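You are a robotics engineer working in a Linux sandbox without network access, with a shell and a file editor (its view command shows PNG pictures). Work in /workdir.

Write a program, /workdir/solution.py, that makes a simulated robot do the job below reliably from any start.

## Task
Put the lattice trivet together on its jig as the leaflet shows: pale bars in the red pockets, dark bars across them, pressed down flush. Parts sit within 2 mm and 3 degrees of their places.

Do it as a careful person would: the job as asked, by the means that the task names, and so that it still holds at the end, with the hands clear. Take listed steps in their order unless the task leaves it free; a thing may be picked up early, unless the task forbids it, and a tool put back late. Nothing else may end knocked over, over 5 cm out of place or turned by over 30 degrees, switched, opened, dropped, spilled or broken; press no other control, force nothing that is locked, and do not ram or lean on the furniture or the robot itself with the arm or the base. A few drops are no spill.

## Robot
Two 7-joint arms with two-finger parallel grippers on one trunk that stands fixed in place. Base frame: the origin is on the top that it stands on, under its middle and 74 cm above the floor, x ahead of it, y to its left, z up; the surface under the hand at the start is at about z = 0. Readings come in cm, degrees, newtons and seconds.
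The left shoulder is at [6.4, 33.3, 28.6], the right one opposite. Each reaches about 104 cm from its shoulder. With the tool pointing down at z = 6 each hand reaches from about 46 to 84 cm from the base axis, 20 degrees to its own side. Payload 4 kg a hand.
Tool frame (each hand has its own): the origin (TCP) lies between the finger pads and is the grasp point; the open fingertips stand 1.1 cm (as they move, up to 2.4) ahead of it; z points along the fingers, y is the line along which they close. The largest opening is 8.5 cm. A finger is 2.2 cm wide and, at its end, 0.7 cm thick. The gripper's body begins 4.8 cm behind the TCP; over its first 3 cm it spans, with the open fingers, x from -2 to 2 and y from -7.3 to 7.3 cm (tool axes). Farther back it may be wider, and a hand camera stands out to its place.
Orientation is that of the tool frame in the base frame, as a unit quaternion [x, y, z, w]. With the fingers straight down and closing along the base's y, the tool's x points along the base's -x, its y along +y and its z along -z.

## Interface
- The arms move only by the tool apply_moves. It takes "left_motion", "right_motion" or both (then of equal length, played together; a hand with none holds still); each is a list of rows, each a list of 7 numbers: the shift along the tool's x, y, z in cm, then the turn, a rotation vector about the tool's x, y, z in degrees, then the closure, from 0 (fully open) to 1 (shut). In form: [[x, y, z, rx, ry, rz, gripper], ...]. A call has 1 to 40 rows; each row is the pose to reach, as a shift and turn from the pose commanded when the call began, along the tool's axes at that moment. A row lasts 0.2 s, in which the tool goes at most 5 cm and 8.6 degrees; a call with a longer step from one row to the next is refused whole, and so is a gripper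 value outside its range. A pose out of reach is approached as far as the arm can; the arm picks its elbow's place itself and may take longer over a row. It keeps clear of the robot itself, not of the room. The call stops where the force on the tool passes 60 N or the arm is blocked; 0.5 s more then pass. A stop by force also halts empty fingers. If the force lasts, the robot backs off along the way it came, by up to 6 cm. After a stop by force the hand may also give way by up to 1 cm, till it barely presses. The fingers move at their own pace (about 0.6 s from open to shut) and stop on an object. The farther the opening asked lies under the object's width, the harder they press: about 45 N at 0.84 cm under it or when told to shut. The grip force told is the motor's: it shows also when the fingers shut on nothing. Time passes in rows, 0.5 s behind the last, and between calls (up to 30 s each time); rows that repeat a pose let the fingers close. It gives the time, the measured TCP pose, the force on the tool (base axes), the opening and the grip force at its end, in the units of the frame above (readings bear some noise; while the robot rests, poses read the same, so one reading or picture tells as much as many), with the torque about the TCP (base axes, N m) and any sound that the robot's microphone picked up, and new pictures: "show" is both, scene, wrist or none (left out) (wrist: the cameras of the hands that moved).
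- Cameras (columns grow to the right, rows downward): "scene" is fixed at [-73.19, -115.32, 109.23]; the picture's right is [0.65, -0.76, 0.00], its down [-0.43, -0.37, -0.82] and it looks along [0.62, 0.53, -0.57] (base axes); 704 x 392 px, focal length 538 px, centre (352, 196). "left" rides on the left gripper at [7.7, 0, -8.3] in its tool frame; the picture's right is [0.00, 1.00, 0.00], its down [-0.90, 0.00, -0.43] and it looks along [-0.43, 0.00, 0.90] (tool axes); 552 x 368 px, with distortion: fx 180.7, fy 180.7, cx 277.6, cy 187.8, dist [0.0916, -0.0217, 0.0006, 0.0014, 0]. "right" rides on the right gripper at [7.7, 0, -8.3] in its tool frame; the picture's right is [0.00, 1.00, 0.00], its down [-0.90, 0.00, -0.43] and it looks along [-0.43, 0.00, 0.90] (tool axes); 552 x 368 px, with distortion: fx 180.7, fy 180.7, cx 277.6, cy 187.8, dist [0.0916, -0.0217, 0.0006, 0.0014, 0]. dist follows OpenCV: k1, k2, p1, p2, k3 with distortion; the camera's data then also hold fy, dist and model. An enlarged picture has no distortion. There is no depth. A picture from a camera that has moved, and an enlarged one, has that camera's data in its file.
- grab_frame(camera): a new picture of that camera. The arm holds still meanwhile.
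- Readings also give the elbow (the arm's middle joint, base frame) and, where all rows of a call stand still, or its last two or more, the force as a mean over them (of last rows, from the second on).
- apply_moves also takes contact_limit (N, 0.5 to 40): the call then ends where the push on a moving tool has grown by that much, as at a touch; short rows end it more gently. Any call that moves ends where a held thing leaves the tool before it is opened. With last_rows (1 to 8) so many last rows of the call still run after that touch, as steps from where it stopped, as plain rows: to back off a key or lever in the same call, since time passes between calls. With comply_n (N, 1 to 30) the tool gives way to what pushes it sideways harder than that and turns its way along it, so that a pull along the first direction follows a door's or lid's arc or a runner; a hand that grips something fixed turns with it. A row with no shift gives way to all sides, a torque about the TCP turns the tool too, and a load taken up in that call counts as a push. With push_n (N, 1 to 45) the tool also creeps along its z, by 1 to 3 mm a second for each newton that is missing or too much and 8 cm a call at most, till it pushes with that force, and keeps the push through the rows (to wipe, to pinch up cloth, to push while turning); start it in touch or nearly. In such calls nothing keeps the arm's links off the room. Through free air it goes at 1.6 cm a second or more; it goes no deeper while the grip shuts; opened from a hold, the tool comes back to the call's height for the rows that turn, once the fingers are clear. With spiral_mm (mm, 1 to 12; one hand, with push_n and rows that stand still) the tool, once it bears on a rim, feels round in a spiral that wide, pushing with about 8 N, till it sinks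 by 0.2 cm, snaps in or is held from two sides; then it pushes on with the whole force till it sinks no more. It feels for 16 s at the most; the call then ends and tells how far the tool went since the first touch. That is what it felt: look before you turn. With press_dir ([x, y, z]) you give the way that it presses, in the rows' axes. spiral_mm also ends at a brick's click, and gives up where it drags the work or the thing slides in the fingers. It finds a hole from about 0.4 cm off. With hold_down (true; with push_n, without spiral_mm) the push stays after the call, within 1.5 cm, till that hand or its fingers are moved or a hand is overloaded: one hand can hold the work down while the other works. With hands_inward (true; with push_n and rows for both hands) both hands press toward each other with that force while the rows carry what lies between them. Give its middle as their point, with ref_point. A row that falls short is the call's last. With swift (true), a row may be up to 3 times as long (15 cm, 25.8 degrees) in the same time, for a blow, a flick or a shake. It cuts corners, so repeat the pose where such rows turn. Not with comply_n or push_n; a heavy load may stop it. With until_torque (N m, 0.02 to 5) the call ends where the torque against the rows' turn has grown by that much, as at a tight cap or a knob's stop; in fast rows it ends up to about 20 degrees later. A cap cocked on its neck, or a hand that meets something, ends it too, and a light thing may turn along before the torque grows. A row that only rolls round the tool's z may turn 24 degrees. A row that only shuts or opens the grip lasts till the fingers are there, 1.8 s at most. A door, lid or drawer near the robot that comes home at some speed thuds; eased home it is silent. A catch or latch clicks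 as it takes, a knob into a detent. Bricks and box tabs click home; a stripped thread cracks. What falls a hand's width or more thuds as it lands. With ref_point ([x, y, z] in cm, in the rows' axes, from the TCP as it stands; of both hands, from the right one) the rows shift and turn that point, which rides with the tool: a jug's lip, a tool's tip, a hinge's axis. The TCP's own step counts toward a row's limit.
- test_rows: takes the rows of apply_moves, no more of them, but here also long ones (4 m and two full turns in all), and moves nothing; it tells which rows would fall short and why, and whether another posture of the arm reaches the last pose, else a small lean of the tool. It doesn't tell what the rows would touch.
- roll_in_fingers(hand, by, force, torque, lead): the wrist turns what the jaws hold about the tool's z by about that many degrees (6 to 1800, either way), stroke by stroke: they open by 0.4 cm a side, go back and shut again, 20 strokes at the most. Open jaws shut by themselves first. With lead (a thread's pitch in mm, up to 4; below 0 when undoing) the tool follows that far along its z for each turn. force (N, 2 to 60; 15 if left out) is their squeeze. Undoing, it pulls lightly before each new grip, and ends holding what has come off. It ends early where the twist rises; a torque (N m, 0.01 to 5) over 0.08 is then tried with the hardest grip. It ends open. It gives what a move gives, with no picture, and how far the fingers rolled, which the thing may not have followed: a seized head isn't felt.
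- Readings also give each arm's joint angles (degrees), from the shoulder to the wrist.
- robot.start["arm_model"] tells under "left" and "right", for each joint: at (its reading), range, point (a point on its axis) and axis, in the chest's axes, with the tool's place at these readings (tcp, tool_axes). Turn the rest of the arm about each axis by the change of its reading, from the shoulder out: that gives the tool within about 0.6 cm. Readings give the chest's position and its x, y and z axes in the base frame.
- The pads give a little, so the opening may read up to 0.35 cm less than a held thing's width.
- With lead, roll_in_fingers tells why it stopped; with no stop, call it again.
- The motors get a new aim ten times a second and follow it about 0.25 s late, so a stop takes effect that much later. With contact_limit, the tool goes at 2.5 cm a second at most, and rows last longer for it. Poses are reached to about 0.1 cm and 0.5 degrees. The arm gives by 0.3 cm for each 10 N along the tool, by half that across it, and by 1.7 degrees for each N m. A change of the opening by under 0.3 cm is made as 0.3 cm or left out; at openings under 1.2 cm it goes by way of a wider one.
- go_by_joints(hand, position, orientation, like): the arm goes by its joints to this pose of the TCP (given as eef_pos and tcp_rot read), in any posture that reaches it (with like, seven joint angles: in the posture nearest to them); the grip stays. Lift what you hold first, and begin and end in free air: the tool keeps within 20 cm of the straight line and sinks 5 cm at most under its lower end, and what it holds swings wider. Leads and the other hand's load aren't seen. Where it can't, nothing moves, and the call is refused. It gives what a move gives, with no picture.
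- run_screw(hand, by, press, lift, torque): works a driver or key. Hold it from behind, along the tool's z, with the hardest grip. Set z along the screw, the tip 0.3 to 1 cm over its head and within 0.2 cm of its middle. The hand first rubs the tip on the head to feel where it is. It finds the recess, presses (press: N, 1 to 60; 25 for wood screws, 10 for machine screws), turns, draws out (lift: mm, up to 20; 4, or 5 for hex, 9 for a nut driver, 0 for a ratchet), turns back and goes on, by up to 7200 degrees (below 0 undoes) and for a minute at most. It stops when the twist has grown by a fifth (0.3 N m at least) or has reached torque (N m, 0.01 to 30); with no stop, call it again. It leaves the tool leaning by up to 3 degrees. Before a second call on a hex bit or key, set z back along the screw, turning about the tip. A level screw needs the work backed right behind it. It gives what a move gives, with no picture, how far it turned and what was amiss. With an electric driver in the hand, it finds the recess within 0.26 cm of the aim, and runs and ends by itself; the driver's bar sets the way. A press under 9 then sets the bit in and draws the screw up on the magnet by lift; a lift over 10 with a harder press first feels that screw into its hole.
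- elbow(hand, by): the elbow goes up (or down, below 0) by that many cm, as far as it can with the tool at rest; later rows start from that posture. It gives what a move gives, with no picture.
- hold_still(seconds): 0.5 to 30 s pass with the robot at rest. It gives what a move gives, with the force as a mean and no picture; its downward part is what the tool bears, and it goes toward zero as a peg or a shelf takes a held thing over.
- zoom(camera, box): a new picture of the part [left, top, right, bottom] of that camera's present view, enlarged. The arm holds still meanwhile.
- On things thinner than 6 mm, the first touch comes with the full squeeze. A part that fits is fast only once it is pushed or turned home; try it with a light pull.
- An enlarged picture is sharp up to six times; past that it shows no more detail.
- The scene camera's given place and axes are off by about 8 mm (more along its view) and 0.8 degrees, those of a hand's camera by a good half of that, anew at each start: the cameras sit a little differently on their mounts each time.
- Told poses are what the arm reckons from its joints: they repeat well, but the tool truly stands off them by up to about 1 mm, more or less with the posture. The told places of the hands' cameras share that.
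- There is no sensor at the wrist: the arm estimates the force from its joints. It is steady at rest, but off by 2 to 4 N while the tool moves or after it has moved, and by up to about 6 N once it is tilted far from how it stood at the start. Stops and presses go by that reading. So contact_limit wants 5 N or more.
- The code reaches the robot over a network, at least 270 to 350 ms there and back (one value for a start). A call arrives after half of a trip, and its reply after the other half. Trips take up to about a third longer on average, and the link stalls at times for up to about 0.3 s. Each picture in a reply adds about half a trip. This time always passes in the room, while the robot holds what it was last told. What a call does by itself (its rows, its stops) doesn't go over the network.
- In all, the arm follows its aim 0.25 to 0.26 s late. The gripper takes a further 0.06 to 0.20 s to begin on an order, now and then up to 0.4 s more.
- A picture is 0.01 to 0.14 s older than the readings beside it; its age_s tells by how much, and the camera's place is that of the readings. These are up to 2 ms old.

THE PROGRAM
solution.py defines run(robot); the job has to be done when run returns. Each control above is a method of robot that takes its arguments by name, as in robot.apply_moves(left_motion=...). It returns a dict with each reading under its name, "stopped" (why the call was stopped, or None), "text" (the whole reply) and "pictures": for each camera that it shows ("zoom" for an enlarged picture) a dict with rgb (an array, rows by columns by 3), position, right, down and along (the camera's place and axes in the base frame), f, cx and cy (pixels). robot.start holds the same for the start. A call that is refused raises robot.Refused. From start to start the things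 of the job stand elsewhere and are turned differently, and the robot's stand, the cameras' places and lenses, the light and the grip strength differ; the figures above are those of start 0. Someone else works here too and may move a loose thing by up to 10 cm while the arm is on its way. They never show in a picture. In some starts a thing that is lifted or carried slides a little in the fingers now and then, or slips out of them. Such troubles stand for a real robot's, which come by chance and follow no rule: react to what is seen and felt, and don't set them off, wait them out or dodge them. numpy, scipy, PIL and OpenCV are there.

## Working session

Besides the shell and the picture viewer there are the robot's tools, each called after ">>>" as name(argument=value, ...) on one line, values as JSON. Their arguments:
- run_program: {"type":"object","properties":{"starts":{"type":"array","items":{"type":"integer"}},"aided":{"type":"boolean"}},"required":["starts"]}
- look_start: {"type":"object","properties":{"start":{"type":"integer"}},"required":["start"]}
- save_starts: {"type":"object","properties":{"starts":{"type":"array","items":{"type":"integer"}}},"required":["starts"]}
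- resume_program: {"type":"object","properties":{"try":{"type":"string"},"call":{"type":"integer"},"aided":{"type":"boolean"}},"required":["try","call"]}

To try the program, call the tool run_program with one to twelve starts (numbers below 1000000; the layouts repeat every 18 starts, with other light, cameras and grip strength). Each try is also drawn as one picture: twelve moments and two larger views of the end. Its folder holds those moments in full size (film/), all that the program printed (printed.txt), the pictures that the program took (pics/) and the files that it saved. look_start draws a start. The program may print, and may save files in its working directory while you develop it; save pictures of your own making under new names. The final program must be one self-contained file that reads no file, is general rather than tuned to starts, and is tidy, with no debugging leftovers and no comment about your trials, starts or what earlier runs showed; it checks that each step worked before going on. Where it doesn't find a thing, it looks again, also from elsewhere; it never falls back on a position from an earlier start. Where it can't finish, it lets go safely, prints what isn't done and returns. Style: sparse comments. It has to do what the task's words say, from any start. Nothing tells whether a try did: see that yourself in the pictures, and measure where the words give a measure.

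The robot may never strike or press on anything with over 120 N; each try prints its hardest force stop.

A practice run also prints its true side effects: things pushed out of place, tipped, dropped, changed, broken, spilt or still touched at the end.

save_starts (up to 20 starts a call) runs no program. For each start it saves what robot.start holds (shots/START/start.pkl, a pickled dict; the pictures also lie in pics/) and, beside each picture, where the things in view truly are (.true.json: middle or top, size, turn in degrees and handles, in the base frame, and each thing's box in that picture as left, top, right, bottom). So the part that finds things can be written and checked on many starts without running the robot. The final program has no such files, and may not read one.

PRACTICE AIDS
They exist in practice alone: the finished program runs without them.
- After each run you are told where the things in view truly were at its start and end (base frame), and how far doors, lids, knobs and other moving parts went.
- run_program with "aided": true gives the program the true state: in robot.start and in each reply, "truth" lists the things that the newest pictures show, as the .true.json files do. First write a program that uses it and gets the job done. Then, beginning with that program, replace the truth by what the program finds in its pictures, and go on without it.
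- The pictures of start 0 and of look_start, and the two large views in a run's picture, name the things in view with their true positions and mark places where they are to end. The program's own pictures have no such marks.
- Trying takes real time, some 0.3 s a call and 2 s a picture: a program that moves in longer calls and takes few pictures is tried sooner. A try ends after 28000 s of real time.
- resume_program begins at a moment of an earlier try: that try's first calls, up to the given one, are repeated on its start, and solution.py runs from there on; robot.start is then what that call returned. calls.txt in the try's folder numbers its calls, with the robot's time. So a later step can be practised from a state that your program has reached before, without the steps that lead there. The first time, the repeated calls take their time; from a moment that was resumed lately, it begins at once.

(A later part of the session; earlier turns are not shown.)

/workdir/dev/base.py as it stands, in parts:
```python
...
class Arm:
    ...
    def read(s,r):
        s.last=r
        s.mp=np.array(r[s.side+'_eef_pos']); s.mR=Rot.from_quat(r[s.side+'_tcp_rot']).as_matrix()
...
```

```bash
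cd /workdir; python3 - <<'E'
import json
for s in range(18):
    a,b=[[(o['centre'],o.get('yaw')) for o in json.load(open(f'shots/{k}/pics/000_scene.true.json'))['things'] if 'trivet' in o['name'] or 'bar' in o['name']] for k in (s,s+18)]
    print(s, sorted(a)==sorted(b),end='; ')
E
mkdir -p dev/src; cat > dev/src/a_geom.py <<'E'
"""Builds the lattice trivet on its jig. Lengths are in cm, angles in degrees, poses are 4x4 matrices."""
import cv2
import numpy as np
from scipy.spatial.transform import Rotation

LONG, SHORT, WIDTH, HEIGHT, NOTCH = 20.4, 17.2, 1.4, 1.8, 1.45
ROWS = (-6.3, -2.1, 2.1, 6.3)
PLATE, RIM, BOARD = 1.6, 0.5, 1.4
TIP = 2.38
SPAN = 8.5


def pose(p=(0, 0, 0), turn=(0, 0, 0)):
    T = np.eye(4)
    T[:3, :3] = cv2.Rodrigues(np.radians(np.asarray(turn, float)))[0]
    T[:3, 3] = p
    return T


def split(T):
    return np.r_[T[:3, 3], Rotation.from_matrix(T[:3, :3]).as_rotvec(degrees=True)]


def nudge(T, d):
    return T @ pose(d[:3], d[3:6])


def inv(T):
    return np.linalg.inv(T)


def apply(T, X):
    return np.asarray(X, float) @ T[:3, :3].T + T[:3, 3]


def heading(T):
    return np.degrees(np.arctan2(T[1, 0], T[0, 0]))


def wrap(angle):
    return (angle + 180) % 360 - 180


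def flat(p, yaw):
    return pose(p, (0, 0, yaw))


def downward(p, yaw):
    return flat(p, yaw) @ pose(turn=(180, 0, 0))


def raised(T, dz):
    return pose((0, 0, dz)) @ T


MOUNT = pose((7.7, 0, -8.37)) @ pose(turn=(0, -25.53, 0)) @ pose(turn=(0, 0, 90))


class Shape:
    """Prisms given by counter-clockwise outlines: sample points on their edges, and boxes that fill them."""

    def __init__(self, boxes):
        self.boxes = np.array(boxes, float)
        self.edges = np.zeros((0, 4, 3))

    def edge(self, a, b, n1, n2, spacing):
        a, b = np.array(a, float), np.array(b, float)
        length = np.linalg.norm(b - a)
        n = max(1, round(length / spacing))
        rows = [(a + (b - a) * (k + 1) / (n + 1), (b - a) / length, n1, n2) for k in range(n)]
        self.edges = np.concatenate([self.edges, rows])


def bar_shape(length):
    """x along the bar, notches towards +z, origin in its middle."""
    x, y, z = length / 2, WIDTH / 2, HEIGHT / 2
    cuts = [-x] + [r + s * NOTCH / 2 for r in ROWS for s in (-1, 1)] + [x]
    teeth = list(zip(cuts[::2], cuts[1::2]))
    shape = Shape([[(-x, -y, -z), (x, y, 0)]] + [[(a, -y, -0.1), (b, y, z)] for a, b in teeth])
    outline = [(-x, -z), (x, -z)]
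    for a, b in teeth[::-1]:
        outline += [(b, 0)] * (b < x) + [(b, z), (a, z)] + [(a, 0)] * (a > -x)
    outline = np.array(outline, float)
    sides = np.roll(outline, -1, 0) - outline
    normals = np.c_[sides[:, 1], 0 * sides[:, 0], -sides[:, 0]] / np.linalg.norm(sides, axis=1)[:, None]
    for k, (a, d) in enumerate(zip(outline, sides)):
        for s in (-1, 1):
            shape.edge((a[0], s * y, a[1]), (a[0] + d[0], s * y, a[1] + d[1]), (0, s, 0), normals[k], 0.5)
        if a[1] != 0:
            shape.edge((a[0], -y, a[1]), (a[0], y, a[1]), normals[k - 1], normals[k], 0.3)
    return shape


def jig_shape():
    """x along the pale bars, origin in the middle of the plate's top."""
    shape = Shape([[(-11.8, -11, -PLATE), (11.8, 11, 0)]])
    outlines = [([(-11.8, -11), (11.8, -11), (11.8, 11), (-11.8, 11)], 0, 0.8)]
    for row in ROWS:
        end = slot_length(row) / 2
        tip, inner, back = end - 1.05, end + 0.05, end + 0.85
        for s in (-1, 1):
            c = [(tip, -1.4), (back, -1.4), (back, 1.4), (tip, 1.4), (tip, .75), (inner, .75), (inner, -.75), (tip, -.75)]
            outlines.append(([(s * a, row + s * b) for a, b in c], RIM, 0.45))
            for i, j in ((0, 6), (4, 2), (5, 1)):
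                corners = np.array([outlines[-1][0][i] + (0,), outlines[-1][0][j] + (RIM,)])
                shape.boxes = np.concatenate([shape.boxes, [np.sort(corners, 0)]])
    for outline, z, spacing in outlines:
        for a, b in zip(outline, outline[1:] + outline[:1]):
            normal = np.array([b[1] - a[1], a[0] - b[0], 0])
            shape.edge(a + (z,), b + (z,), (0, 0, 1), normal / np.linalg.norm(normal), spacing)
    return shape


def slot_length(row):
    return LONG if abs(row) < 4 else SHORT


BARS = {length: bar_shape(length) for length in (LONG, SHORT)}
JIG = jig_shape()
E
cat > dev/src/b_view.py <<'E'


class View:
    """A picture with its camera. `fix` is the camera's offset on its mount, shared by all its pictures."""

    def __init__(self, picture, fix=None, opening=None):
        self.rgb = picture["rgb"].astype(np.float32)
        self.f, self.centre = picture["f"], np.array([picture["cx"], picture["cy"]]) - 0.5
        self.dist = picture.get("dist")
        self.told = pose(picture["position"])
        axes = np.array([picture["right"], picture["down"], picture["along"]]).T
        self.told[:3, :3] = Rotation.from_matrix(axes).as_matrix()
        self.fix = np.zeros(6) if fix is None else fix
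        self.tool = self.told @ inv(MOUNT)
        self.gripper = []
        if opening is not None:
            w = opening / 2
            boxes = [[(-1.25, w - 0.05, -3), (1.25, w + 1.1, 2.5)], [(-1.25, -w - 1.1, -3), (1.25, 0.05 - w, 2.5)],
                     [(-1.6, -7.5, -5), (1.6, 7.5, -1.7)], [(-2.4, -7.5, -9), (2.4, 7.5, -3.2)]]
            self.gripper = [(Shape(boxes), self.tool)]
        mix = np.array([[1, 1, 1], [2.4, 0, -2.4], [1.5, -3, 1.5]], np.float32) / 3
        self.opponent = cv2.transform(self.rgb, mix)

    def camera(self):
        return nudge(self.told, self.fix)

    def project(self, X, camera=None):
        C = self.camera() if camera is None else camera
        c = (X - C[:3, 3]) @ C[:3, :3]
        depth = np.maximum(c[..., 2], 1e-3)
        x, y = c[..., 0] / depth, c[..., 1] / depth
        r2 = x * x + y * y
        if self.dist is not None:
            k1, k2, p1, p2, k3 = self.dist
            k = np.where(r2 < 3, 1 + r2 * (k1 + r2 * (k2 + r2 * k3)), 3)
            r2 = np.minimum(r2, 3)
            x, y = x * k + np.clip(2 * p1 * x * y + p2 * (r2 + 2 * x * x), -1, 1), \
                y * k + np.clip(p1 * (r2 + 2 * y * y) + 2 * p2 * x * y, -1, 1)
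        return np.clip(np.stack([x, y], -1) * self.f + self.centre, -9999, 9999)

    def inside(self, uv, margin=2):
        return ((uv > margin) & (uv < np.array(self.rgb.shape[1::-1]) - 1 - margin)).all(-1)

    def hidden(self, X, solids):
        eye, out = self.camera()[:3, 3], np.zeros(len(X), bool)
        for shape, T in list(solids) + self.gripper:
            back = inv(T)
            start = apply(back, X)[:, None]
            ray = apply(back, eye) - start + 1e-9
            a, b = (shape.boxes[:, 0] + 0.01 - start) / ray, (shape.boxes[:, 1] - 0.01 - start) / ray
            enter, leave = np.minimum(a, b).max(2), np.maximum(a, b).min(2)
            out |= ((enter < leave) & (leave > 0) & (enter < 1)).any(1)
        return out


def sample(image, uv):
    shape = uv.shape[:-1]
    grid = uv.reshape(shape[0], -1, 2).astype(np.float32)
    return cv2.remap(image, grid, None, cv2.INTER_LINEAR, borderMode=cv2.BORDER_REPLICATE).reshape(shape + image.shape[2:])


class Outline:
    """The points of a shape's outline that a view should show, and the picture's edges found next to them."""

    def __init__(self, view, shape, T, reach, solids=()):
        self.view = view
        eye = apply(inv(T), view.camera()[:3, 3])
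        X, along, n1, n2 = shape.edges.transpose(1, 0, 2)
        ray = eye - X
        distance = np.linalg.norm(ray, axis=1)
        f1, f2 = (ray * n1).sum(1) / distance, (ray * n2).sum(1) / distance
        keep = (np.maximum(f1, f2) > 0.02) & (np.minimum(f1, f2) <= 0.02)
        if shape is JIG:
            keep &= f1 > f2
        keep &= view.inside(view.project(apply(T, X)), 4)
        out = np.cross(along, ray)
        out *= (np.sign((out * (n1 + n2)).sum(1)) / np.linalg.norm(out, axis=1))[:, None]
        for margin, others in ((0.04, [(shape, T)]), (0.2, solids), (-0.12, solids)):
            keep[keep] = ~view.hidden(apply(T, (X + margin * out)[keep]), others)
        self.X = X = X[keep]
        self.uv, self.normal, self.weight, self.miss = np.zeros((0, 2)), np.zeros((0, 2)), np.zeros(0), np.zeros(0)
        if not keep.any():
            return
        uv, ahead, beside = (view.project(apply(T, X + 0.02 * d)) for d in (0, along[keep], out[keep]))
        t = ahead - uv
        t /= np.linalg.norm(t, axis=1)[:, None] + 1e-9
        n = t[:, ::-1] * (1, -1)
        scale = ((beside - uv) * n).sum(1) / 0.02
        self.normal = n = n * np.sign(scale)[:, None]
        self.scale = np.abs(scale) + 1e-6
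        radius = np.maximum(reach * self.scale, 1.5)[:, None]
        s = np.arange(-np.ceil(radius.max()) - 3, np.ceil(radius.max()) + 3.1, 0.5)
        strip = uv[:, None, None] + n[:, None, None] * s[:, None, None] + t[:, None, None] * np.array([[-1.3], [0], [1.3]])
        profile = sample(view.opponent, strip).mean(2)
        change = np.linalg.norm(profile[:, 2:] - profile[:, :-2], axis=2)
        s, i = s[1:-1], np.arange(len(X))
        peaks = (change >= np.roll(change, 1, 1)) & (change >= np.roll(change, -1, 1)) & (np.abs(s) <= radius)
        merit = np.sqrt(change) * peaks * (1 - 0.5 * (s / radius) ** 2)
        k = np.clip(merit.argmax(1), 3, len(s) - 4)
        near = k[:, None] + np.arange(-3, 4)
        mass = np.maximum(change[i[:, None], near] - 0.6 * change[i, k][:, None], 0) + 1e-9
        self.miss = (mass * s[near]).sum(1) / mass.sum(1)
        self.uv = uv + n * self.miss[:, None]
        contrast = change[i, k] / (profile[i, k + 1, 0] + 60)
        self.weight = np.clip((contrast - 0.02) / 0.03, 0, 1) * (merit.max(1) > 0)

    def residuals(self, T, camera=None):
        return ((self.view.project(apply(T, self.X), camera) - self.uv) * self.normal).sum(1)

    def support(self):
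        return self.weight * np.exp(-0.5 * (self.miss / 0.8) ** 2)


def solve(residuals, weight, x, sigma, spread):
    """Robust Gauss-Newton steps; the unknowns x have a zero-mean prior of width sigma."""
    sigma = np.asarray(sigma, float)
    r = residuals(x)
    J = np.array([(residuals(x + 1e-4 * e) - r) / 1e-4 for e in np.eye(len(x))]).T
    step = np.zeros(len(x))
    for width in (3 * spread, spread, spread, spread):
        w = weight / (1 + ((r + J @ step) / width) ** 2) / max(spread, 1.0) ** 2
        step = -np.linalg.solve((J.T * w) @ J + np.diag(sigma ** -2.0), (J.T * w) @ r + x / sigma ** 2)
    return x + step


def fit(views, shape, T, sigma, reaches, solids=()):
    """Moves T, within sigma along and about its own axes, till the shape's outline lies on the pictures' edges."""
    d = np.zeros(6)
    for reach in reaches:
        found = [o for o in (Outline(v, shape, nudge(T, d), reach, solids) for v in views) if len(o.X)]
        if not found:
            break
        spread = max(0.5, 0.3 * reach * np.median(np.concatenate([o.scale for o in found])))
        d = solve(lambda x: np.concatenate([o.residuals(nudge(T, x)) for o in found]),
                  np.concatenate([o.weight for o in found]), d, sigma, spread)
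    return nudge(T, d)


def support(views, shape, T, solids=()):
    return np.concatenate([Outline(v, shape, T, 0, solids).support() for v in views])


def calibrate(views, jig):
    """Finds the camera's offset on its mount, and the jig, from views of the jig."""
    fix = views[0].fix
    x = np.r_[fix, np.zeros(6)]
    sigma = [0.4] * 3 + [0.5] * 3 + [2, 2, 0.1, 0.03, 0.03, 5]
    for reach in (0.6, 0.6, 0.4, 0.25, 0.15, 0.1, 0.1):
        found = [o for o in (Outline(v, JIG, nudge(jig, x[6:]), reach) for v in views) if len(o.X)]
        spread = max(0.5, 0.3 * reach * np.median(np.concatenate([o.scale for o in found])))
        x = solve(lambda y: np.concatenate([o.residuals(nudge(jig, y[6:]), nudge(o.view.told, y)) for o in found]),
                  np.concatenate([o.weight for o in found]) * 0.3, x, sigma, spread)
        fix[:] = x[:6]
    return nudge(jig, x[6:])
E
cat > dev/tools.py <<'E'
import pickle,sys,json,glob,os
np.set_printoptions(suppress=True,precision=3,linewidth=170)
def draw(view,items,sc=2,solids=()):
    im=cv2.resize(view.rgb.astype(np.uint8)[...,::-1],None,fx=sc,fy=sc,interpolation=cv2.INTER_CUBIC)
    for k,(shape,T) in enumerate(items):
        o=Outline(view,shape,T,0,[it for j,it in enumerate(items) if j!=k]+list(solids))
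        if not len(o.X): continue
        for uv,s in zip(view.project(apply(T,o.X)),o.support()):
            cv2.circle(im,tuple(np.round(((uv+.5)*sc-.5)*8).astype(int)),12,(0,255,0) if s>.5 else (255,0,255),-1,cv2.LINE_AA,3)
    return im
def grid(ims,cols,name='/workdir/dev/m.png'):
    h=max(i.shape[0] for i in ims); w=max(i.shape[1] for i in ims)
    M=np.zeros((-(-len(ims)//cols)*h,cols*w,3),np.uint8)
    for k,i in enumerate(ims):
        r,c=divmod(k,cols); M[r*h:r*h+i.shape[0],c*w:c*w+i.shape[1]]=i
    cv2.imwrite(name,M)
def loadpic(f):
    p=json.load(open(f[:-4]+'.json')); p['rgb']=cv2.imread(f)[...,::-1].copy(); return p
E
cat > dev/t1.py <<'E'
for f in ('src/a_geom.py','src/b_view.py','tools.py'): exec(open('/workdir/dev/'+f).read())
import time
log=[l for l in pickle.load(open('runs/005_start7/log.pkl','rb')) if l[0]=='jig']
for sel in (range(0,30,2),range(1,30,2),[8,22,12,2],[9,23,13,3]):
    fix=np.zeros(6); V=[View(log[i][2],fix,2.1) for i in sel]
    t=time.time(); jig=calibrate(V,flat((35.6,-2.6,3),-44)); print(split(jig),fix,time.time()-t,support(V,JIG,jig).mean())
    for v in V[:15]:
        T=fit([v],JIG,jig,[.06,.06,.04,.1,.1,.2],(.15,.1,.05)); print('   ',split(inv(jig)@T),len(support([v],JIG,T)),support([v],JIG,T).mean().round(2))
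grid([draw(v,[(JIG,jig)],1.4) for v in V],2)
E
python3 dev/t1.py
```

```text
0 True; 1 True; 2 True; 3 True; 4 True; 5 True; 6 True; 7 True; 8 True; 9 True; 10 False; 11 True; 12 True; 13 True; 14 True; 15 True; 16 True; 17 True; [ 35.309  -2.778   3.058   0.004   0.002 -45.197] [ 0.054  0.154 -0.051 -0.223 -0.278  0.225] 0.6428477764129639 0.9383642886189172
    [ 0.    -0.021  0.012  0.024 -0.005  0.014] 178 0.98
    [ 0.004  0.004  0.007 -0.008 -0.02   0.01 ] 156 0.98
    [-0.004  0.013  0.004  0.011 -0.006 -0.005] 149 0.89
    [ 0.012  0.007  0.009 -0.003 -0.012  0.034] 115 0.95
    [-0.004  0.011 -0.004 -0.022 -0.     0.01 ] 104 0.98
    [-0.006 -0.008 -0.003 -0.02  -0.005  0.022] 139 0.96
    [-0.001 -0.003  0.008  0.023  0.003 -0.02 ] 142 0.94
    [ 0.    -0.004 -0.008 -0.003 -0.032 -0.006] 54 0.98
    [-0.003  0.014  0.002  0.004  0.009 -0.008] 200 0.95
    [ 0.008 -0.012 -0.009  0.014 -0.003  0.01 ] 149 0.9
    [-0.008  0.007  0.012  0.002  0.018 -0.023] 178 0.97
    [ 0.013 -0.002 -0.008  0.014  0.021 -0.002] 156 0.97
    [-0.012 -0.008 -0.003 -0.018  0.008 -0.001] 126 0.95
    [ 0.006  0.015 -0.01   0.013  0.003  0.004] 149 0.89
    [-0.007 -0.01  -0.009  0.014  0.007  0.002] 116 0.95
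[ 35.31   -2.778   3.047   0.01   -0.001 -45.224] [ 0.054  0.163 -0.052 -0.234 -0.29   0.252] 0.543720006942749 0.9505305978904955
    [-0.005 -0.023  0.001  0.004 -0.02   0.011] 176 0.97
    [ 0.001  0.004  0.012 -0.007 -0.051  0.012] 154 0.98
    [-0.003  0.012  0.006  0.013 -0.004 -0.006] 141 0.97
    [ 0.001  0.01   0.018  0.    -0.012  0.021] 106 0.97
    [-0.001  0.008  0.003 -0.004 -0.012  0.022] 82 0.98
    [-0.009 -0.012 -0.007 -0.013 -0.021  0.026] 119 0.97
    [-0.011 -0.003  0.002  0.021  0.015 -0.023] 121 0.97
    [-0.    -0.005  0.004 -0.001 -0.032 -0.011] 40 0.97
    [ 0.003  0.013 -0.005 -0.005  0.004 -0.012] 197 0.98
    [ 0.006 -0.007 -0.005  0.01   0.006  0.014] 142 0.97
    [-0.011  0.002  0.012  0.024  0.015 -0.006] 176 0.97
    [ 0.012 -0.005 -0.01   0.021  0.032  0.   ] 154 0.97
    [-0.011  0.001  0.003  0.02   0.011  0.005] 76 0.97
    [-0.001  0.007 -0.011  0.014 -0.001  0.001] 141 0.97
    [ 0.01  -0.004 -0.009  0.021  0.01   0.009] 106 0.98
[ 35.315  -2.782   3.018   0.002  -0.001 -44.925] [ 0.024  0.149 -0.01  -0.221 -0.155 -0.027] 0.16988253593444824 0.9647466414044331
    [-0.011  0.002 -0.004 -0.002  0.003  0.011] 104 0.99
    [ 0.001 -0.002 -0.009  0.016  0.009 -0.003] 156 0.97
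    [ 0.004 -0.002  0.008  0.032 -0.016 -0.021] 142 0.94
    [ 0.003  0.001  0.006 -0.008  0.001  0.011] 156 0.98
[ 35.314  -2.782   3.008   0.004  -0.004 -44.871] [ 0.032  0.156 -0.013 -0.232 -0.164 -0.082] 0.14530634880065918 0.964026969333022
    [-0.011  0.003  0.002  0.013 -0.008  0.006] 82 0.98
    [ 0.    -0.002 -0.011  0.025  0.005 -0.   ] 154 0.97
    [-0.006 -0.001  0.001  0.028 -0.021 -0.03 ] 121 0.97
    [ 0.001  0.001  0.011 -0.005 -0.015  0.013] 154 0.98
```

View /workdir/dev/m.png

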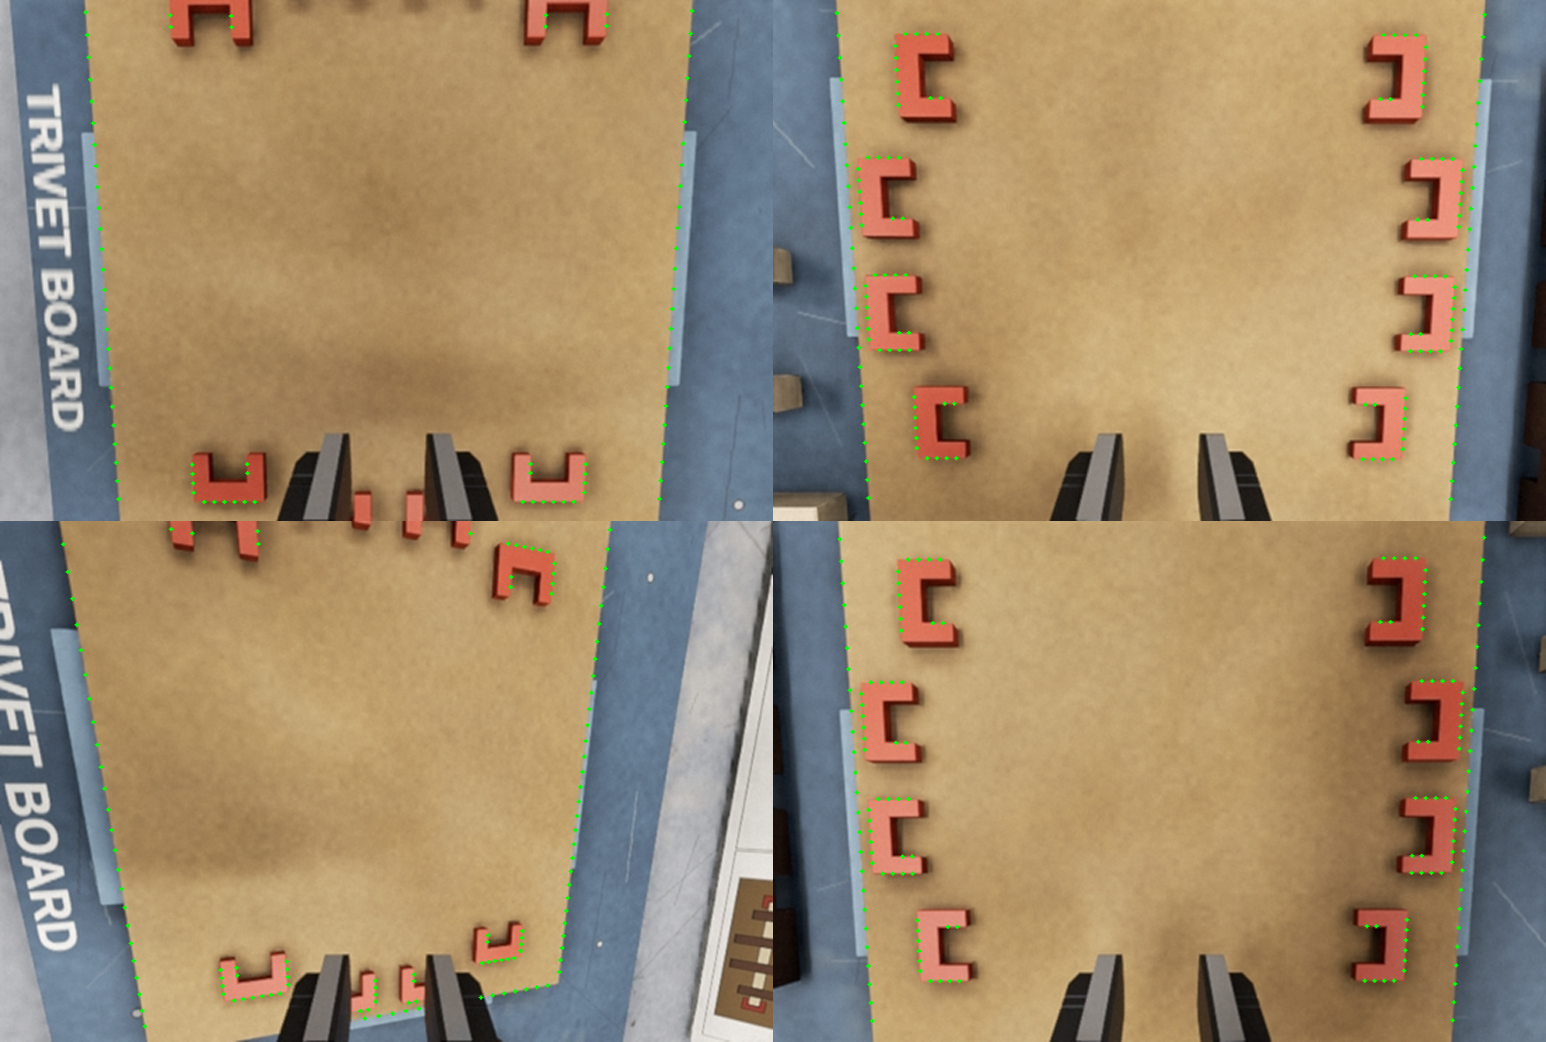

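```bash
cd /workdir; python3 - <<'E'
import json
for k in (10,28):
    print([(o['name'],o['centre'],o.get('yaw'),o.get('tilt')) for o in json.load(open(f'shots/{k}/pics/000_scene.true.json'))['things'] if 'maple' in o['name']])
E
cat > dev/src/d_hand.py <<'E'


class Hand:
    """One arm; `aim` is the pose last commanded, `at` the pose last read."""

    def __init__(self, robot, side):
        self.robot, self.side = robot, side
        self.shoulder = np.array([6.0, 33.0 if side == "left" else -33.0])
        self.fix = np.zeros(6)
        self.read(robot.start)
        self.aim, self.gap = self.at, self.opening

    def read(self, reply):
        self.at = pose(reply[self.side + "_eef_pos"])
        self.at[:3, :3] = Rotation.from_quat(reply[self.side + "_tcp_rot"]).as_matrix()
        self.opening = reply[self.side + "_opening"]
        self.force = np.array(reply[self.side + "_contact_force"])
        self.joints = reply[self.side + "_joint angles"]
        self.stopped, self.reply = reply["stopped"], reply

    def row(self, T, gap):
        return [float(x) for x in split(inv(self.aim) @ T)] + [float(np.clip(1 - gap / SPAN, 0, 1))]

    def move(self, *path, gap=None, step=4.0, settle=1, **options):
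        """Goes through the poses in straight lines. Tells whether it got there without a stop."""
        self.gap = self.gap if gap is None else gap
        poses, last = [], self.aim
        for T in path:
            d = split(inv(last) @ T)
            n = int(np.ceil(max(np.linalg.norm(d[:3]) / step, np.linalg.norm(d[3:]) / 8, 1e-9)))
            poses += [nudge(last, d * k / n) for k in range(1, n + 1)]
            last = T
        poses += [last] * settle
        while poses:
            n = 1
            while n < min(40, len(poses)) and np.linalg.norm(split(inv(self.aim) @ poses[n])[3:]) < 170:
                n += 1
            rows = [self.row(T, self.gap) for T in poses[:n]]
            self.read(self.robot.apply_moves(**{self.side + "_motion": rows}, **options))
            self.aim, poses = poses[n - 1], poses[n:]
            if self.stopped or self.side + " hand fell short" in self.reply["text"]:
                self.aim = self.at
                return False
        return True

    def grip(self, gap):
        return self.move(self.aim, gap=gap, settle=2)

    def look(self, box=None):
        if box is None:
            picture = self.robot.grab_frame(camera=self.side)["pictures"][self.side]
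        else:
            picture = self.robot.zoom(camera=self.side, box=box)["pictures"]["zoom"]
        return View(picture, self.fix, self.opening)
E
cat > dev/exp1.py <<'E'

import pickle
np.set_printoptions(suppress=True,precision=3,linewidth=170)
def thing(o): 
    return flat(o['centre'],o['yaw'])@pose(turn=(o['tilt'],0,0))
def run(robot):
    truth=robot.start['truth']
    L,R=Hand(robot,'left'),Hand(robot,'right')
    L.move(downward(L.at[:3,3]*[1,1,0]+[0,0,45],180),downward((30,55,45),180))
    j=[o for o in truth if o['name']=='trivet jig'][0]
    jig=flat(j['centre'][:2]+[3],j['yaw']+180); h=heading(jig)
    V=[]
    for yaw,pitch,roll,z in [(h+45,0,0,20),(h,10,20,14),(h-90,20,0,12),(h-135,0,-15,16)]:
        M=downward((0,0,0),yaw)@pose(turn=(0,pitch,0))@pose(turn=(roll,0,0))
        d=M[:3,:3]@[-.17,0,.985]; M[:3,3]=jig[:3,3]-d*(z+5)/-d[2]-M[:3,:3]@MOUNT[:3,3]
        R.move(M,gap=8.5); V.append(R.look())
    jig=calibrate(V,jig); print('jig',split(jig),R.fix)
    def state(tag): print('  ',tag,'jig-frame',split(inv(jig)@R.at@pose(turn=(180,0,0))),'F',R.force,'open',R.opening,R.stopped,[l for l in R.reply['text'].split('\n') if not l.startswith(('left','right_','chest','right joints'))])
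    bars=[o for o in truth if 'bar' in o['name']]
    for name,rows in (('long maple',(2.1,-2.1)),('short maple',(6.3,-6.3)),('long walnut',(2.1,-2.1)),('short walnut',(6.3,-6.3))):
        for o,row in zip([o for o in bars if o['name'].startswith(name)],rows):
            print(name,row)
            dark='walnut' in name; shape=BARS[o['size'][0]]
            B=thing(o); yaw=o['yaw']%180
            if yaw<20: yaw+=0
            G=downward(B[:3,3]+[0,0,TIP-.5],yaw)
            R.move(raised(R.aim,max(0,13-R.aim[2,3])),raised(G,9),gap=3.4)
            v=R.look(); B=fit([v],shape,B,[.3,.3,.03,.1,.1,2],(.5,.3,.15,.1),); print('  bar',split(B),support([v],shape,B).mean())
            G=downward(B[:3,3]+[0,0,TIP-.5],yaw+wrap(2*(heading(B)-yaw))/2)
            R.move(raised(G,2.5),settle=0); R.move(G,step=.5,contact_limit=10); R.grip(0); state('grip')
            hold=inv(G)@B
            slot=jig@(pose((row,0,.9),(0,0,-90))@pose(turn=(180,0,0)) if dark else pose((0,row,.9)))
            if wrap(2*0+heading(B)-heading(G))**2>90**2: hold=hold@pose(turn=(0,0,180))
            top=1.8 if dark else .5
            R.move(raised(G,5),raised(slot,top+1.5)@inv(hold),raised(slot,top+.25)@inv(hold),settle=2)
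            for k in range(4):
                v=R.look([120,0,435,230])
                Hb=fit([v],shape,v.tool@hold,[.3,.1,.1,.5,.5,.5],(.3,.15,.1,.05)); hold=inv(v.tool)@Hb
                J=fit([v],JIG,jig,[.06,.06,.04,.1,.1,.2],(.15,.1,.05),[(shape,Hb)])
                want=raised(J@inv(jig)@slot,top+.25); e=split(inv(want)@Hb)
                print('  hold',split(hold),support([v],shape,Hb).mean().round(2),'jig',split(inv(jig)@J),'err',e)
                if max(abs(e[0]),abs(e[1])+abs(e[5])*.17)<.025: break
                R.move(R.aim@inv(v.tool)@want@inv(hold),settle=2)
            state('hover')
            seat=raised(R.aim,-top-.25)
            R.move(raised(seat,-.3),step=.15,contact_limit=8); state('down')
            if dark:
                for k in range(2):
                    R.move(raised(seat,-.3-.3*k),step=.15,contact_limit=10+10*k); state('more')
            R.look([120,0,435,230])
            R.grip(2.6); state('open')
            R.move(raised(R.aim,6)); R.look()
E
cat dev/src/a_geom.py dev/src/b_view.py dev/src/d_hand.py dev/exp1.py > solution.py
```

```text
[('short maple bar', [22.7, 2.0, 2.3], -90.0, 0), ('long maple bar', [9.8, 5.2, 0.7], -87.0, 90), ('long maple bar', [33.1, 2.0, 2.3], -90.0, 0), ('short maple bar', [39.1, 3.3, 2.3], -101.0, 0)]
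[('short maple bar', [22.7, 2.0, 2.3], -90.0, 0), ('long maple bar', [33.1, 2.0, 2.3], -90.0, 0), ('short maple bar', [39.1, 3.3, 2.3], -101.0, 0)]
```

>>> run_program(starts=[7], aided=true)

```text
start 7: the program ran to its end; ended at 245 s after 155 calls; force stops 0; side effects: none; picture: runs/007_start7/film.png
truly, at the start (base frame, cm): short maple bar middle [14.6, 10.4, 2.3], turned -45.0 degrees; long maple bar middle [11.0, 6.7, 2.3], turned -45.0 degrees; long maple bar middle [26.6, 22.9, 2.3], turned 150.0 degrees; short maple bar middle [18.3, 14.1, 2.3], turned -45.0 degrees; short walnut bar middle [49.3, -19.6, 2.3], turned 45.0 degrees; long walnut bar middle [45.6, -15.9, 2.3], turned 45.0 degrees; long walnut bar middle [56.6, -26.9, 2.3], turned 45.0 degrees; short walnut bar middle [53.0, -23.3, 2.3], turned 45.0 degrees; trivet jig middle [35.4, -2.8, 2.5], turned -45.0 degrees; trivet board middle [36.8, -1.4, 1.1], turned -45.0 degrees; trivet leaflet middle [60.4, 23.3, 13.3], turned -42.0 degrees
truly, at the end (base frame, cm): short maple bar middle [30.9, -7.2, 3.9], turned -45.0 degrees; long maple bar middle [33.9, -4.2, 3.9], turned -45.0 degrees; long maple bar middle [36.9, -1.3, 3.9], turned 135.0 degrees; short maple bar middle [39.8, 1.7, 3.9], turned -45.0 degrees; short walnut bar middle [30.9, 1.7, 3.9], turned 45.0 degrees; long walnut bar middle [33.9, -1.3, 3.9], turned 45.0 degrees; long walnut bar middle [36.9, -4.3, 3.9], turned 45.0 degrees; short walnut bar middle [39.8, -7.2, 3.9], turned 45.0 degrees; trivet jig middle [35.4, -2.8, 2.5], turned -45.0 degrees; trivet board middle [36.8, -1.4, 1.1], turned -45.0 degrees; trivet leaflet middle [60.4, 23.3, 13.3], turned -42.0 degrees; folded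 orange t-shirt middle [26.3, 51.8, 3.1], turned 136.0 degrees; folded orange t-shirt middle [25.1, 51.6, 1.0], turned 134.0 degrees
.001   2.745   0.051  -0.116 -89.609] F [-2.8 -2.6  0. ] open 1.4 stopped in row 17 (right hand): the force on the tool changed by as much as was asked; the commanded pose now lies on the row's line, as far along as the tool got ['clock: 206.0', "stopped in row 17 (right hand): the force on the tool changed by as much as was asked; the commanded pose now lies on the row's line, as far along as the tool got"]
   more jig-frame [  6.192  -0.034   2.745  -0.047   0.119 -89.759] F [-3.7 -4.3  5.8] open 1.4 None ['clock: 207.5']
   more jig-frame [  6.185  -0.041   2.735   0.002   0.001 -89.759] F [-4.4 -4.3 12.1] open 1.4 None ['clock: 209.2']
   open jig-frame [  6.178  -0.02    2.745   0.002   0.001 -89.759] F [-2.8 -2.7 -0.8] open 2.6 None ['clock: 211.9']
short walnut -6.3
  bar [ 52.841 -23.282   2.299 166.4    68.637  -0.   ] 0.9794969895625669
   grip jig-frame [-26.852   2.007   1.155  -0.165   0.07  -90.12 ] F [-2.5 -0.9  0.4] open 1.4 None ['clock: 223.1']
  hold [ 0.082 -0.024  1.897 -0.009 -0.086 -0.047] 0.82 jig [ 0.031 -0.019 -0.015 -0.004 -0.018 -0.003] err [ 0.036 -0.118 -0.02  -0.258  0.097  0.05 ]
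  hold [ 0.082 -0.034  1.893 -0.014 -0.095  0.149] 0.88 jig [ 0.04  -0.025 -0.015  0.003 -0.013  0.027] err [-0.012 -0.001 -0.008  0.171 -0.161  0.251]
  hold [ 0.082 -0.029  1.89  -0.012 -0.094  0.096] 0.85 jig [ 0.038 -0.025 -0.004 -0.006 -0.01   0.002] err [ 0.029  0.087  0.029 -0.115 -0.034 -0.182]
  hold [ 0.081 -0.035  1.89  -0.016 -0.109  0.214] 0.84 jig [ 0.044 -0.011 -0.011 -0.005 -0.013 -0.005] err [-0.022 -0.009  0.025 -0.14  -0.019 -0.069]
   hover jig-frame [ -6.36    0.054   4.805  -0.047   0.119 -89.653] F [-2.6 -1.5 -4.1] open 1.4 None ['clock: 232.4']
   down jig-frame [ -6.339   0.061   2.765  -0.047   0.119 -89.759] F [-1.1 -1.1 -0.3] open 1.4 stopped in row 17 (right hand): the force on the tool changed by as much as was asked; the commanded pose now lies on the row's line, as far along as the tool got ['clock: 237.4', "stopped in row 17 (right hand): the force on the tool changed by as much as was asked; the commanded pose now lies on the row's line, as far along as the tool got"]
   more jig-frame [ -6.339   0.033   2.755  -0.047   0.119 -89.653] F [-1.4 -1.7  3.1] open 1.4 None ['clock: 238.9']
   more jig-frame [ -6.338   0.019   2.755  -0.047   0.119 -89.653] F [-3.8 -3.3 10.7] open 1.4 None ['clock: 240.4']
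   open jig-frame [ -6.339   0.033   2.755  -0.047   0.119 -89.653] F [-1.  -1.  -1.6] open 2.6 None ['clock: 243.0']
```

```bash
cd /workdir; sed -e "s/the force on the tool changed.*//" runs/007_start7/printed.txt | cut -c1-200 | head -90
```

```text
jig [ 35.318  -2.788   3.025  -0.001  -0.002 134.787] [ 0.021  0.196 -0.009 -0.129 -0.199  0.266]
long maple 2.1
  bar [ 10.927   6.765   2.312   0.001   0.003 -45.196] 0.9347155198858239
   grip jig-frame [23.929 10.568  1.115  0.152 -0.062 -0.071] F [-2.4 -0.5 -2.2] open 1.4 None ['clock: 30.2']
  hold [  -0.021   -0.025    1.838 -179.963   -0.088    0.036] 0.89 jig [-0.03   0.021 -0.006 -0.063 -0.03   0.043] err [ 0.059  0.06   0.012 -0.012  0.275 -0.091]
  hold [  -0.02    -0.027    1.834 -179.932   -0.14    -0.082] 0.87 jig [-0.027  0.028  0.002 -0.058 -0.039  0.066] err [-0.02   0.015  0.013  0.226 -0.112 -0.143]
  hold [  -0.019   -0.028    1.827 -179.909   -0.164   -0.193] 0.87 jig [-0.033  0.035  0.007 -0.052 -0.043  0.068] err [-0.02   0.016  0.016  0.254 -0.038 -0.158]
  hold [  -0.021   -0.029    1.813 -179.888   -0.188   -0.278] 0.88 jig [-0.012  0.016  0.019 -0.047 -0.053  0.039] err [-0.002 -0.043 -0.006 -0.406  0.223  0.346]
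   hover jig-frame [-0.095  2.078  3.435 -0.183 -0.45   0.035] F [-2.2 -3.2 -1.6] open 1.4 None ['clock: 41.8']
   down jig-frame [-0.053  2.107  2.705 -0.254  0.017  0.035] F [-2.5 -1.7 -0.6] open 1.4 stopped in row 8 (right hand): 
   open jig-frame [-0.067  2.107  2.705 -0.254  0.017  0.035] F [-2.4 -1.6 -1.2] open 2.6 None ['clock: 46.7']
long maple -2.1
  bar [ 26.555  22.94    2.306  -0.009   0.002 149.337] 0.9566129897623551
   grip jig-frame [ 24.395 -11.945   1.184  -0.21   -0.089  14.723] F [ 0.1 -1.9 -1.8] open 1.4 None ['clock: 57.5']
  hold [  -0.049   -0.028    1.914 -179.976   -0.267    0.131] 0.91 jig [-0.001  0.049  0.009  0.024 -0.032  0.024] err [ 0.079 -0.004 -0.041 -0.119 -0.299 -0.117]
  hold [  -0.049   -0.03     1.933 -179.965   -0.294    0.369] 0.93 jig [-0.003  0.043  0.009  0.024 -0.027  0.012] err [-0.045 -0.07  -0.074  0.055  0.254 -0.085]
  hold [  -0.048   -0.03     1.952 -179.948   -0.29     0.58 ] 0.93 jig [-0.008  0.041  0.013  0.005 -0.039  0.026] err [-0.003  0.072  0.003  0.324 -0.312 -0.096]
  hold [  -0.046   -0.03     1.971 -179.937   -0.288    0.755] 0.93 jig [-0.011  0.028  0.018  0.023 -0.04   0.013] err [ 0.049 -0.027 -0.027 -0.356 -0.247 -0.088]
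   hover jig-frame [-0.066 -2.065  3.665  0.037  0.511  0.546] F [-2.9 -1.3 -2.4] open 1.4 None ['clock: 69.0']
   down jig-frame [-0.051 -2.136  2.995  0.073  1.022  0.44 ] F [-3.  -0.7  0. ] open 1.4 stopped in row 8 (right hand): 
   open jig-frame [-0.044 -2.143  2.995  0.073  1.022  0.44 ] F [-2.8 -0.7 -0.5] open 2.6 None ['clock: 73.6']
short maple 6.3
  bar [ 14.613  10.452   2.307  -0.      0.    -45.157] 0.9627639376518528
   grip jig-frame [24.005  5.364  1.175  0.108  0.044  0.079] F [-0.5 -0.3 -0.9] open 1.4 None ['clock: 84.2']
  hold [ -0.1    -0.028   1.888 179.978   0.227  -0.33 ] 0.93 jig [-0.011  0.003 -0.005 -0.025 -0.006  0.082] err [-0.001  0.045  0.051 -0.009 -0.157 -0.079]
  hold [ -0.098  -0.03    1.9   179.96    0.265  -0.628] 0.94 jig [-0.018  0.034 -0.001 -0.016 -0.005  0.093] err [ 0.028 -0.006 -0.025 -0.026 -0.336 -0.096]
  hold [ -0.097  -0.029   1.914 179.96    0.264  -0.893] 0.95 jig [-0.048  0.008  0.002 -0.019 -0.011  0.068] err [ 0.024 -0.01  -0.053 -0.285 -0.076 -0.089]
  hold [ -0.095  -0.029   1.925 179.948   0.257  -1.138] 0.96 jig [-0.011  0.026  0.003 -0.013 -0.012  0.061] err [ 0.019  0.001  0.03   0.148  0.025 -0.071]
   hover jig-frame [0.016 6.265 3.585 0.267 0.855 0.185] F [-1.1 -0.7 -1.8] open 1.4 None ['clock: 94.0']
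   down jig-frame [0.009 6.244 2.775 0.17  0.194 0.185] F [ 0.  -1.8 -1.4] open 1.4 stopped in row 8 (right hand): 
   open jig-frame [0.009 6.244 2.765 0.17  0.194 0.185] F [-0.4 -1.9 -2.1] open 2.6 None ['clock: 99.3']
short maple -6.3
  bar [ 18.261  14.092   2.305  -0.001  -0.001 -45.16 ] 0.9478532151769583
   grip jig-frame [24.045  0.223  1.095  0.002 -0.     0.185] F [-1.6 -1.1 -0.1] open 1.4 None ['clock: 110.2']
  hold [  -0.107   -0.027    1.848 -179.978   -0.307    0.437] 0.89 jig [ 0.004  0.039 -0.003  0.024 -0.012  0.015] err [-0.019  0.009  0.017 -0.028 -0.239 -0.032]
   hover jig-frame [ 0.006 -6.279  3.495 -0.042  0.106  0.185] F [-3.3 -1.  -1.4] open 1.4 None ['clock: 113.5']
   down jig-frame [ 0.014 -6.301  2.685  0.002 -0.     0.185] F [-2.8 -1.3  2.4] open 1.4 None ['clock: 116.8']
   open jig-frame [ 0.007 -6.294  2.685  0.108  0.044  0.185] F [-2.3 -0.8 -1.5] open 2.6 None ['clock: 119.3']
long walnut 2.1
  bar [ 45.492 -15.889   2.299 166.378  68.687  -0.003] 0.972405453887236
   grip jig-frame [-16.465   2.025   1.145  -0.165   0.07  -90.014] F [-2.  -1.4  0. ] open 1.4 None ['clock: 130.9']
  hold [ 0.057 -0.021  1.845 -0.006  0.082  0.183] 0.9 jig [ 0.032  0.038 -0.005  0.019  0.028  0.019] err [ 0.081 -0.063 -0.029 -0.167  0.297  0.183]
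  hold [ 0.055 -0.027  1.841 -0.007  0.102  0.224] 0.9 jig [ 0.034  0.031 -0.001  0.003  0.026  0.041] err [-0.017 -0.016 -0.015  0.27   0.033  0.228]
  hold [ 0.055 -0.028  1.842 -0.007  0.112  0.232] 0.89 jig [0.027 0.025 0.002 0.01  0.033 0.03 ] err [-0.024 -0.017 -0.001  0.011 -0.393 -0.265]
  hold [ 0.053 -0.025  1.837 -0.004  0.128  0.212] 0.88 jig [ 0.029  0.02  -0.006  0.022  0.025  0.038] err [ 0.036  0.08  -0.01  -0.167  0.33   0.214]
   hover jig-frame [  2.034   0.064   4.785   0.334  -0.136 -89.503] F [-0.4 -2.8 -0.6] open 1.4 None ['clock: 142.1']
   down jig-frame [  2.069   0.071   2.715  -0.116  -0.048 -89.609] F [-1.3 -0.9  0.2] open 1.4 stopped in row 17 (right hand): 
   more jig-frame [  2.076   0.064   2.715  -0.116  -0.048 -89.609] F [-2.8 -2.   8.3] open 1.4 None ['clock: 148.0']
   more jig-frame [  2.069   0.043   2.705   0.119   0.05  -89.759] F [-4.5 -4.1 13.3] open 1.4 None ['clock: 149.4']
   open jig-frame [  2.069   0.043   2.715   0.119   0.05  -89.759] F [-1.5 -0.6 -0.1] open 2.6 None ['clock: 152.1']
long walnut -2.1
  bar [  56.587  -26.883    2.299 -166.409  -68.609    0.006] 0.9727656351738163
   grip jig-frame [-32.091   1.896   1.165   0.002   0.001 -90.12 ] F [-1.3 -2.2 -0.4] open 1.4 None ['clock: 163.3']
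  hold [-0.019 -0.033  1.864 -0.021  0.051  0.142] 0.89 jig [ 0.013  0.012 -0.016  0.013  0.01  -0.025] err [-0.047 -0.115 -0.025 -0.08   0.144  0.25 ]
  hold [-0.023 -0.027  1.853 -0.028  0.064  0.121] 0.91 jig [ 0.03   0.012 -0.015  0.013  0.002 -0.014] err [ 0.021  0.009 -0.014 -0.104  0.167 -0.29 ]
  hold [-0.019 -0.029  1.864 -0.041  0.023  0.16 ] 0.9 jig [ 0.016  0.003 -0.003  0.003  0.01  -0.018] err [-0.002  0.025 -0.002  0.335 -0.112  0.233]
  hold [-0.018 -0.033  1.865 -0.054  0.013  0.202] 0.9 jig [ 0.03  -0.001 -0.022  0.006  0.007 -0.004] err [ 0.005  0.021  0.005 -0.11   0.144  0.277]
   hover jig-frame [ -2.202  -0.001   4.795   0.002   0.001 -89.609] F [-3.6 -2.5  1. ] open 1.4 None ['clock: 175.1']
   down jig-frame [ -2.173  -0.044   2.765   0.002   0.001 -89.609] F [-1.9 -2.4  0.6] open 1.4 stopped in row 17 (right hand): 
   more jig-frame [ -2.173  -0.058   2.765  -0.047   0.119 -89.609] F [-3.4 -4.3  8. ] open 1.4 None ['clock: 181.1']
   more jig-frame [ -2.166  -0.065   2.755  -0.047   0.119 -89.609] F [-4.9 -5.6 14.4] open 1.4 None ['clock: 182.6']
   open jig-frame [ -2.166  -0.065   2.755  -0.047   0.119 -89.609] F [-1.8 -2.7  0.8] open 2.6 None ['clock: 185.4']
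short walnut 6.3
  bar [  49.187  -19.578    2.299 -166.388  -68.667   -0.   ] 0.9788517189618183
   grip jig-frame [-21.647   1.928   1.125   0.1    -0.234 -90.12 ] F [-1.  -2.   0.2] open 1.4 None ['clock: 195.5']
  hold [-0.006 -0.025  1.847 -0.009  0.069  0.266] 0.88 jig [ 0.02   0.017 -0.02   0.015  0.021  0.034] err [ 0.045 -0.125 -0.026  0.213  0.261  0.362]
  hold [-0.006 -0.036  1.848 -0.014  0.053  0.363] 0.86 jig [ 0.047  0.033 -0.019  0.016  0.022  0.053] err [ 0.009  0.005 -0.011 -0.028 -0.18   0.001]
   hover jig-frame [  6.199  -0.013   4.795   0.305   0.265 -89.609] F [-2.7 -0.6 -0.6] open 1.4 None ['clock: 201.0']
   down jig-frame [  6.185   0.001   2.745   0.051  -0.116 -89.609] F [-2.8 -2.6  0. ] open 1.4 stopped in row 17 (right hand): 
   more jig-frame [  6.192  -0.034   2.745  -0.047   0.119 -89.759] F [-3.7 -4.3  5.8] open 1.4 None ['clock: 207.5']
   more jig-frame [  6.185  -0.041   2.735   0.002   0.001 -89.759] F [-4.4 -4.3 12.1] open 1.4 None ['clock: 209.2']
   open jig-frame [  6.178  -0.02    2.745   0.002   0.001 -89.759] F [-2.8 -2.7 -0.8] open 2.6 None ['clock: 211.9']
short walnut -6.3
  bar [ 52.841 -23.282   2.299 166.4    68.637  -0.   ] 0.9794969895625669
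   grip jig-frame [-26.852   2.007   1.155  -0.165   0.07  -90.12 ] F [-2.5 -0.9  0.4] open 1.4 None ['clock: 223.1']
  hold [ 0.082 -0.024  1.897 -0.009 -0.086 -0.047] 0.82 jig [ 0.031 -0.019 -0.015 -0.004 -0.018 -0.003] err [ 0.036 -0.118 -0.02  -0.258  0.097  0.05 ]
  hold [ 0.082 -0.034  1.893 -0.014 -0.095  0.149] 0.88 jig [ 0.04  -0.025 -0.015  0.003 -0.013  0.027] err [-0.012 -0.001 -0.008  0.171 -0.161  0.251]
  hold [ 0.082 -0.029  1.89  -0.012 -0.094  0.096] 0.85 jig [ 0.038 -0.025 -0.004 -0.006 -0.01   0.002] err [ 0.029  0.087  0.029 -0.115 -0.034 -0.182]
  hold [ 0.081 -0.035  1.89  -0.016 -0.109  0.214] 0.84 jig [ 0.044 -0.011 -0.011 -0.005 -0.013 -0.005] err [-0.022 -0.009  0.025 -0.14  -0.019 -0.069]
   hover jig-frame [ -6.36    0.054   4.805  -0.047   0.119 -89.653] F [-2.6 -1.5 -4.1] open 1.4 None ['clock: 232.4']
   down jig-frame [ -6.339   0.061   2.765  -0.047   0.119 -89.759] F [-1.1 -1.1 -0.3] open 1.4 stopped in row 17 (right hand): 
   more jig-frame [ -6.339   0.033   2.755  -0.047   0.119 -89.653] F [-1.4 -1.7  3.1] open 1.4 None ['clock: 238.9']
   more jig-frame [ -6.338   0.019   2.755  -0.047   0.119 -89.653] F [-3.8 -3.3 10.7] open 1.4 None ['clock: 240.4']
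   open jig-frame [ -6.339   0.033   2.755  -0.047   0.119 -89.653] F [-1.  -1.  -1.6] open 2.6 None ['clock: 243.0']
```

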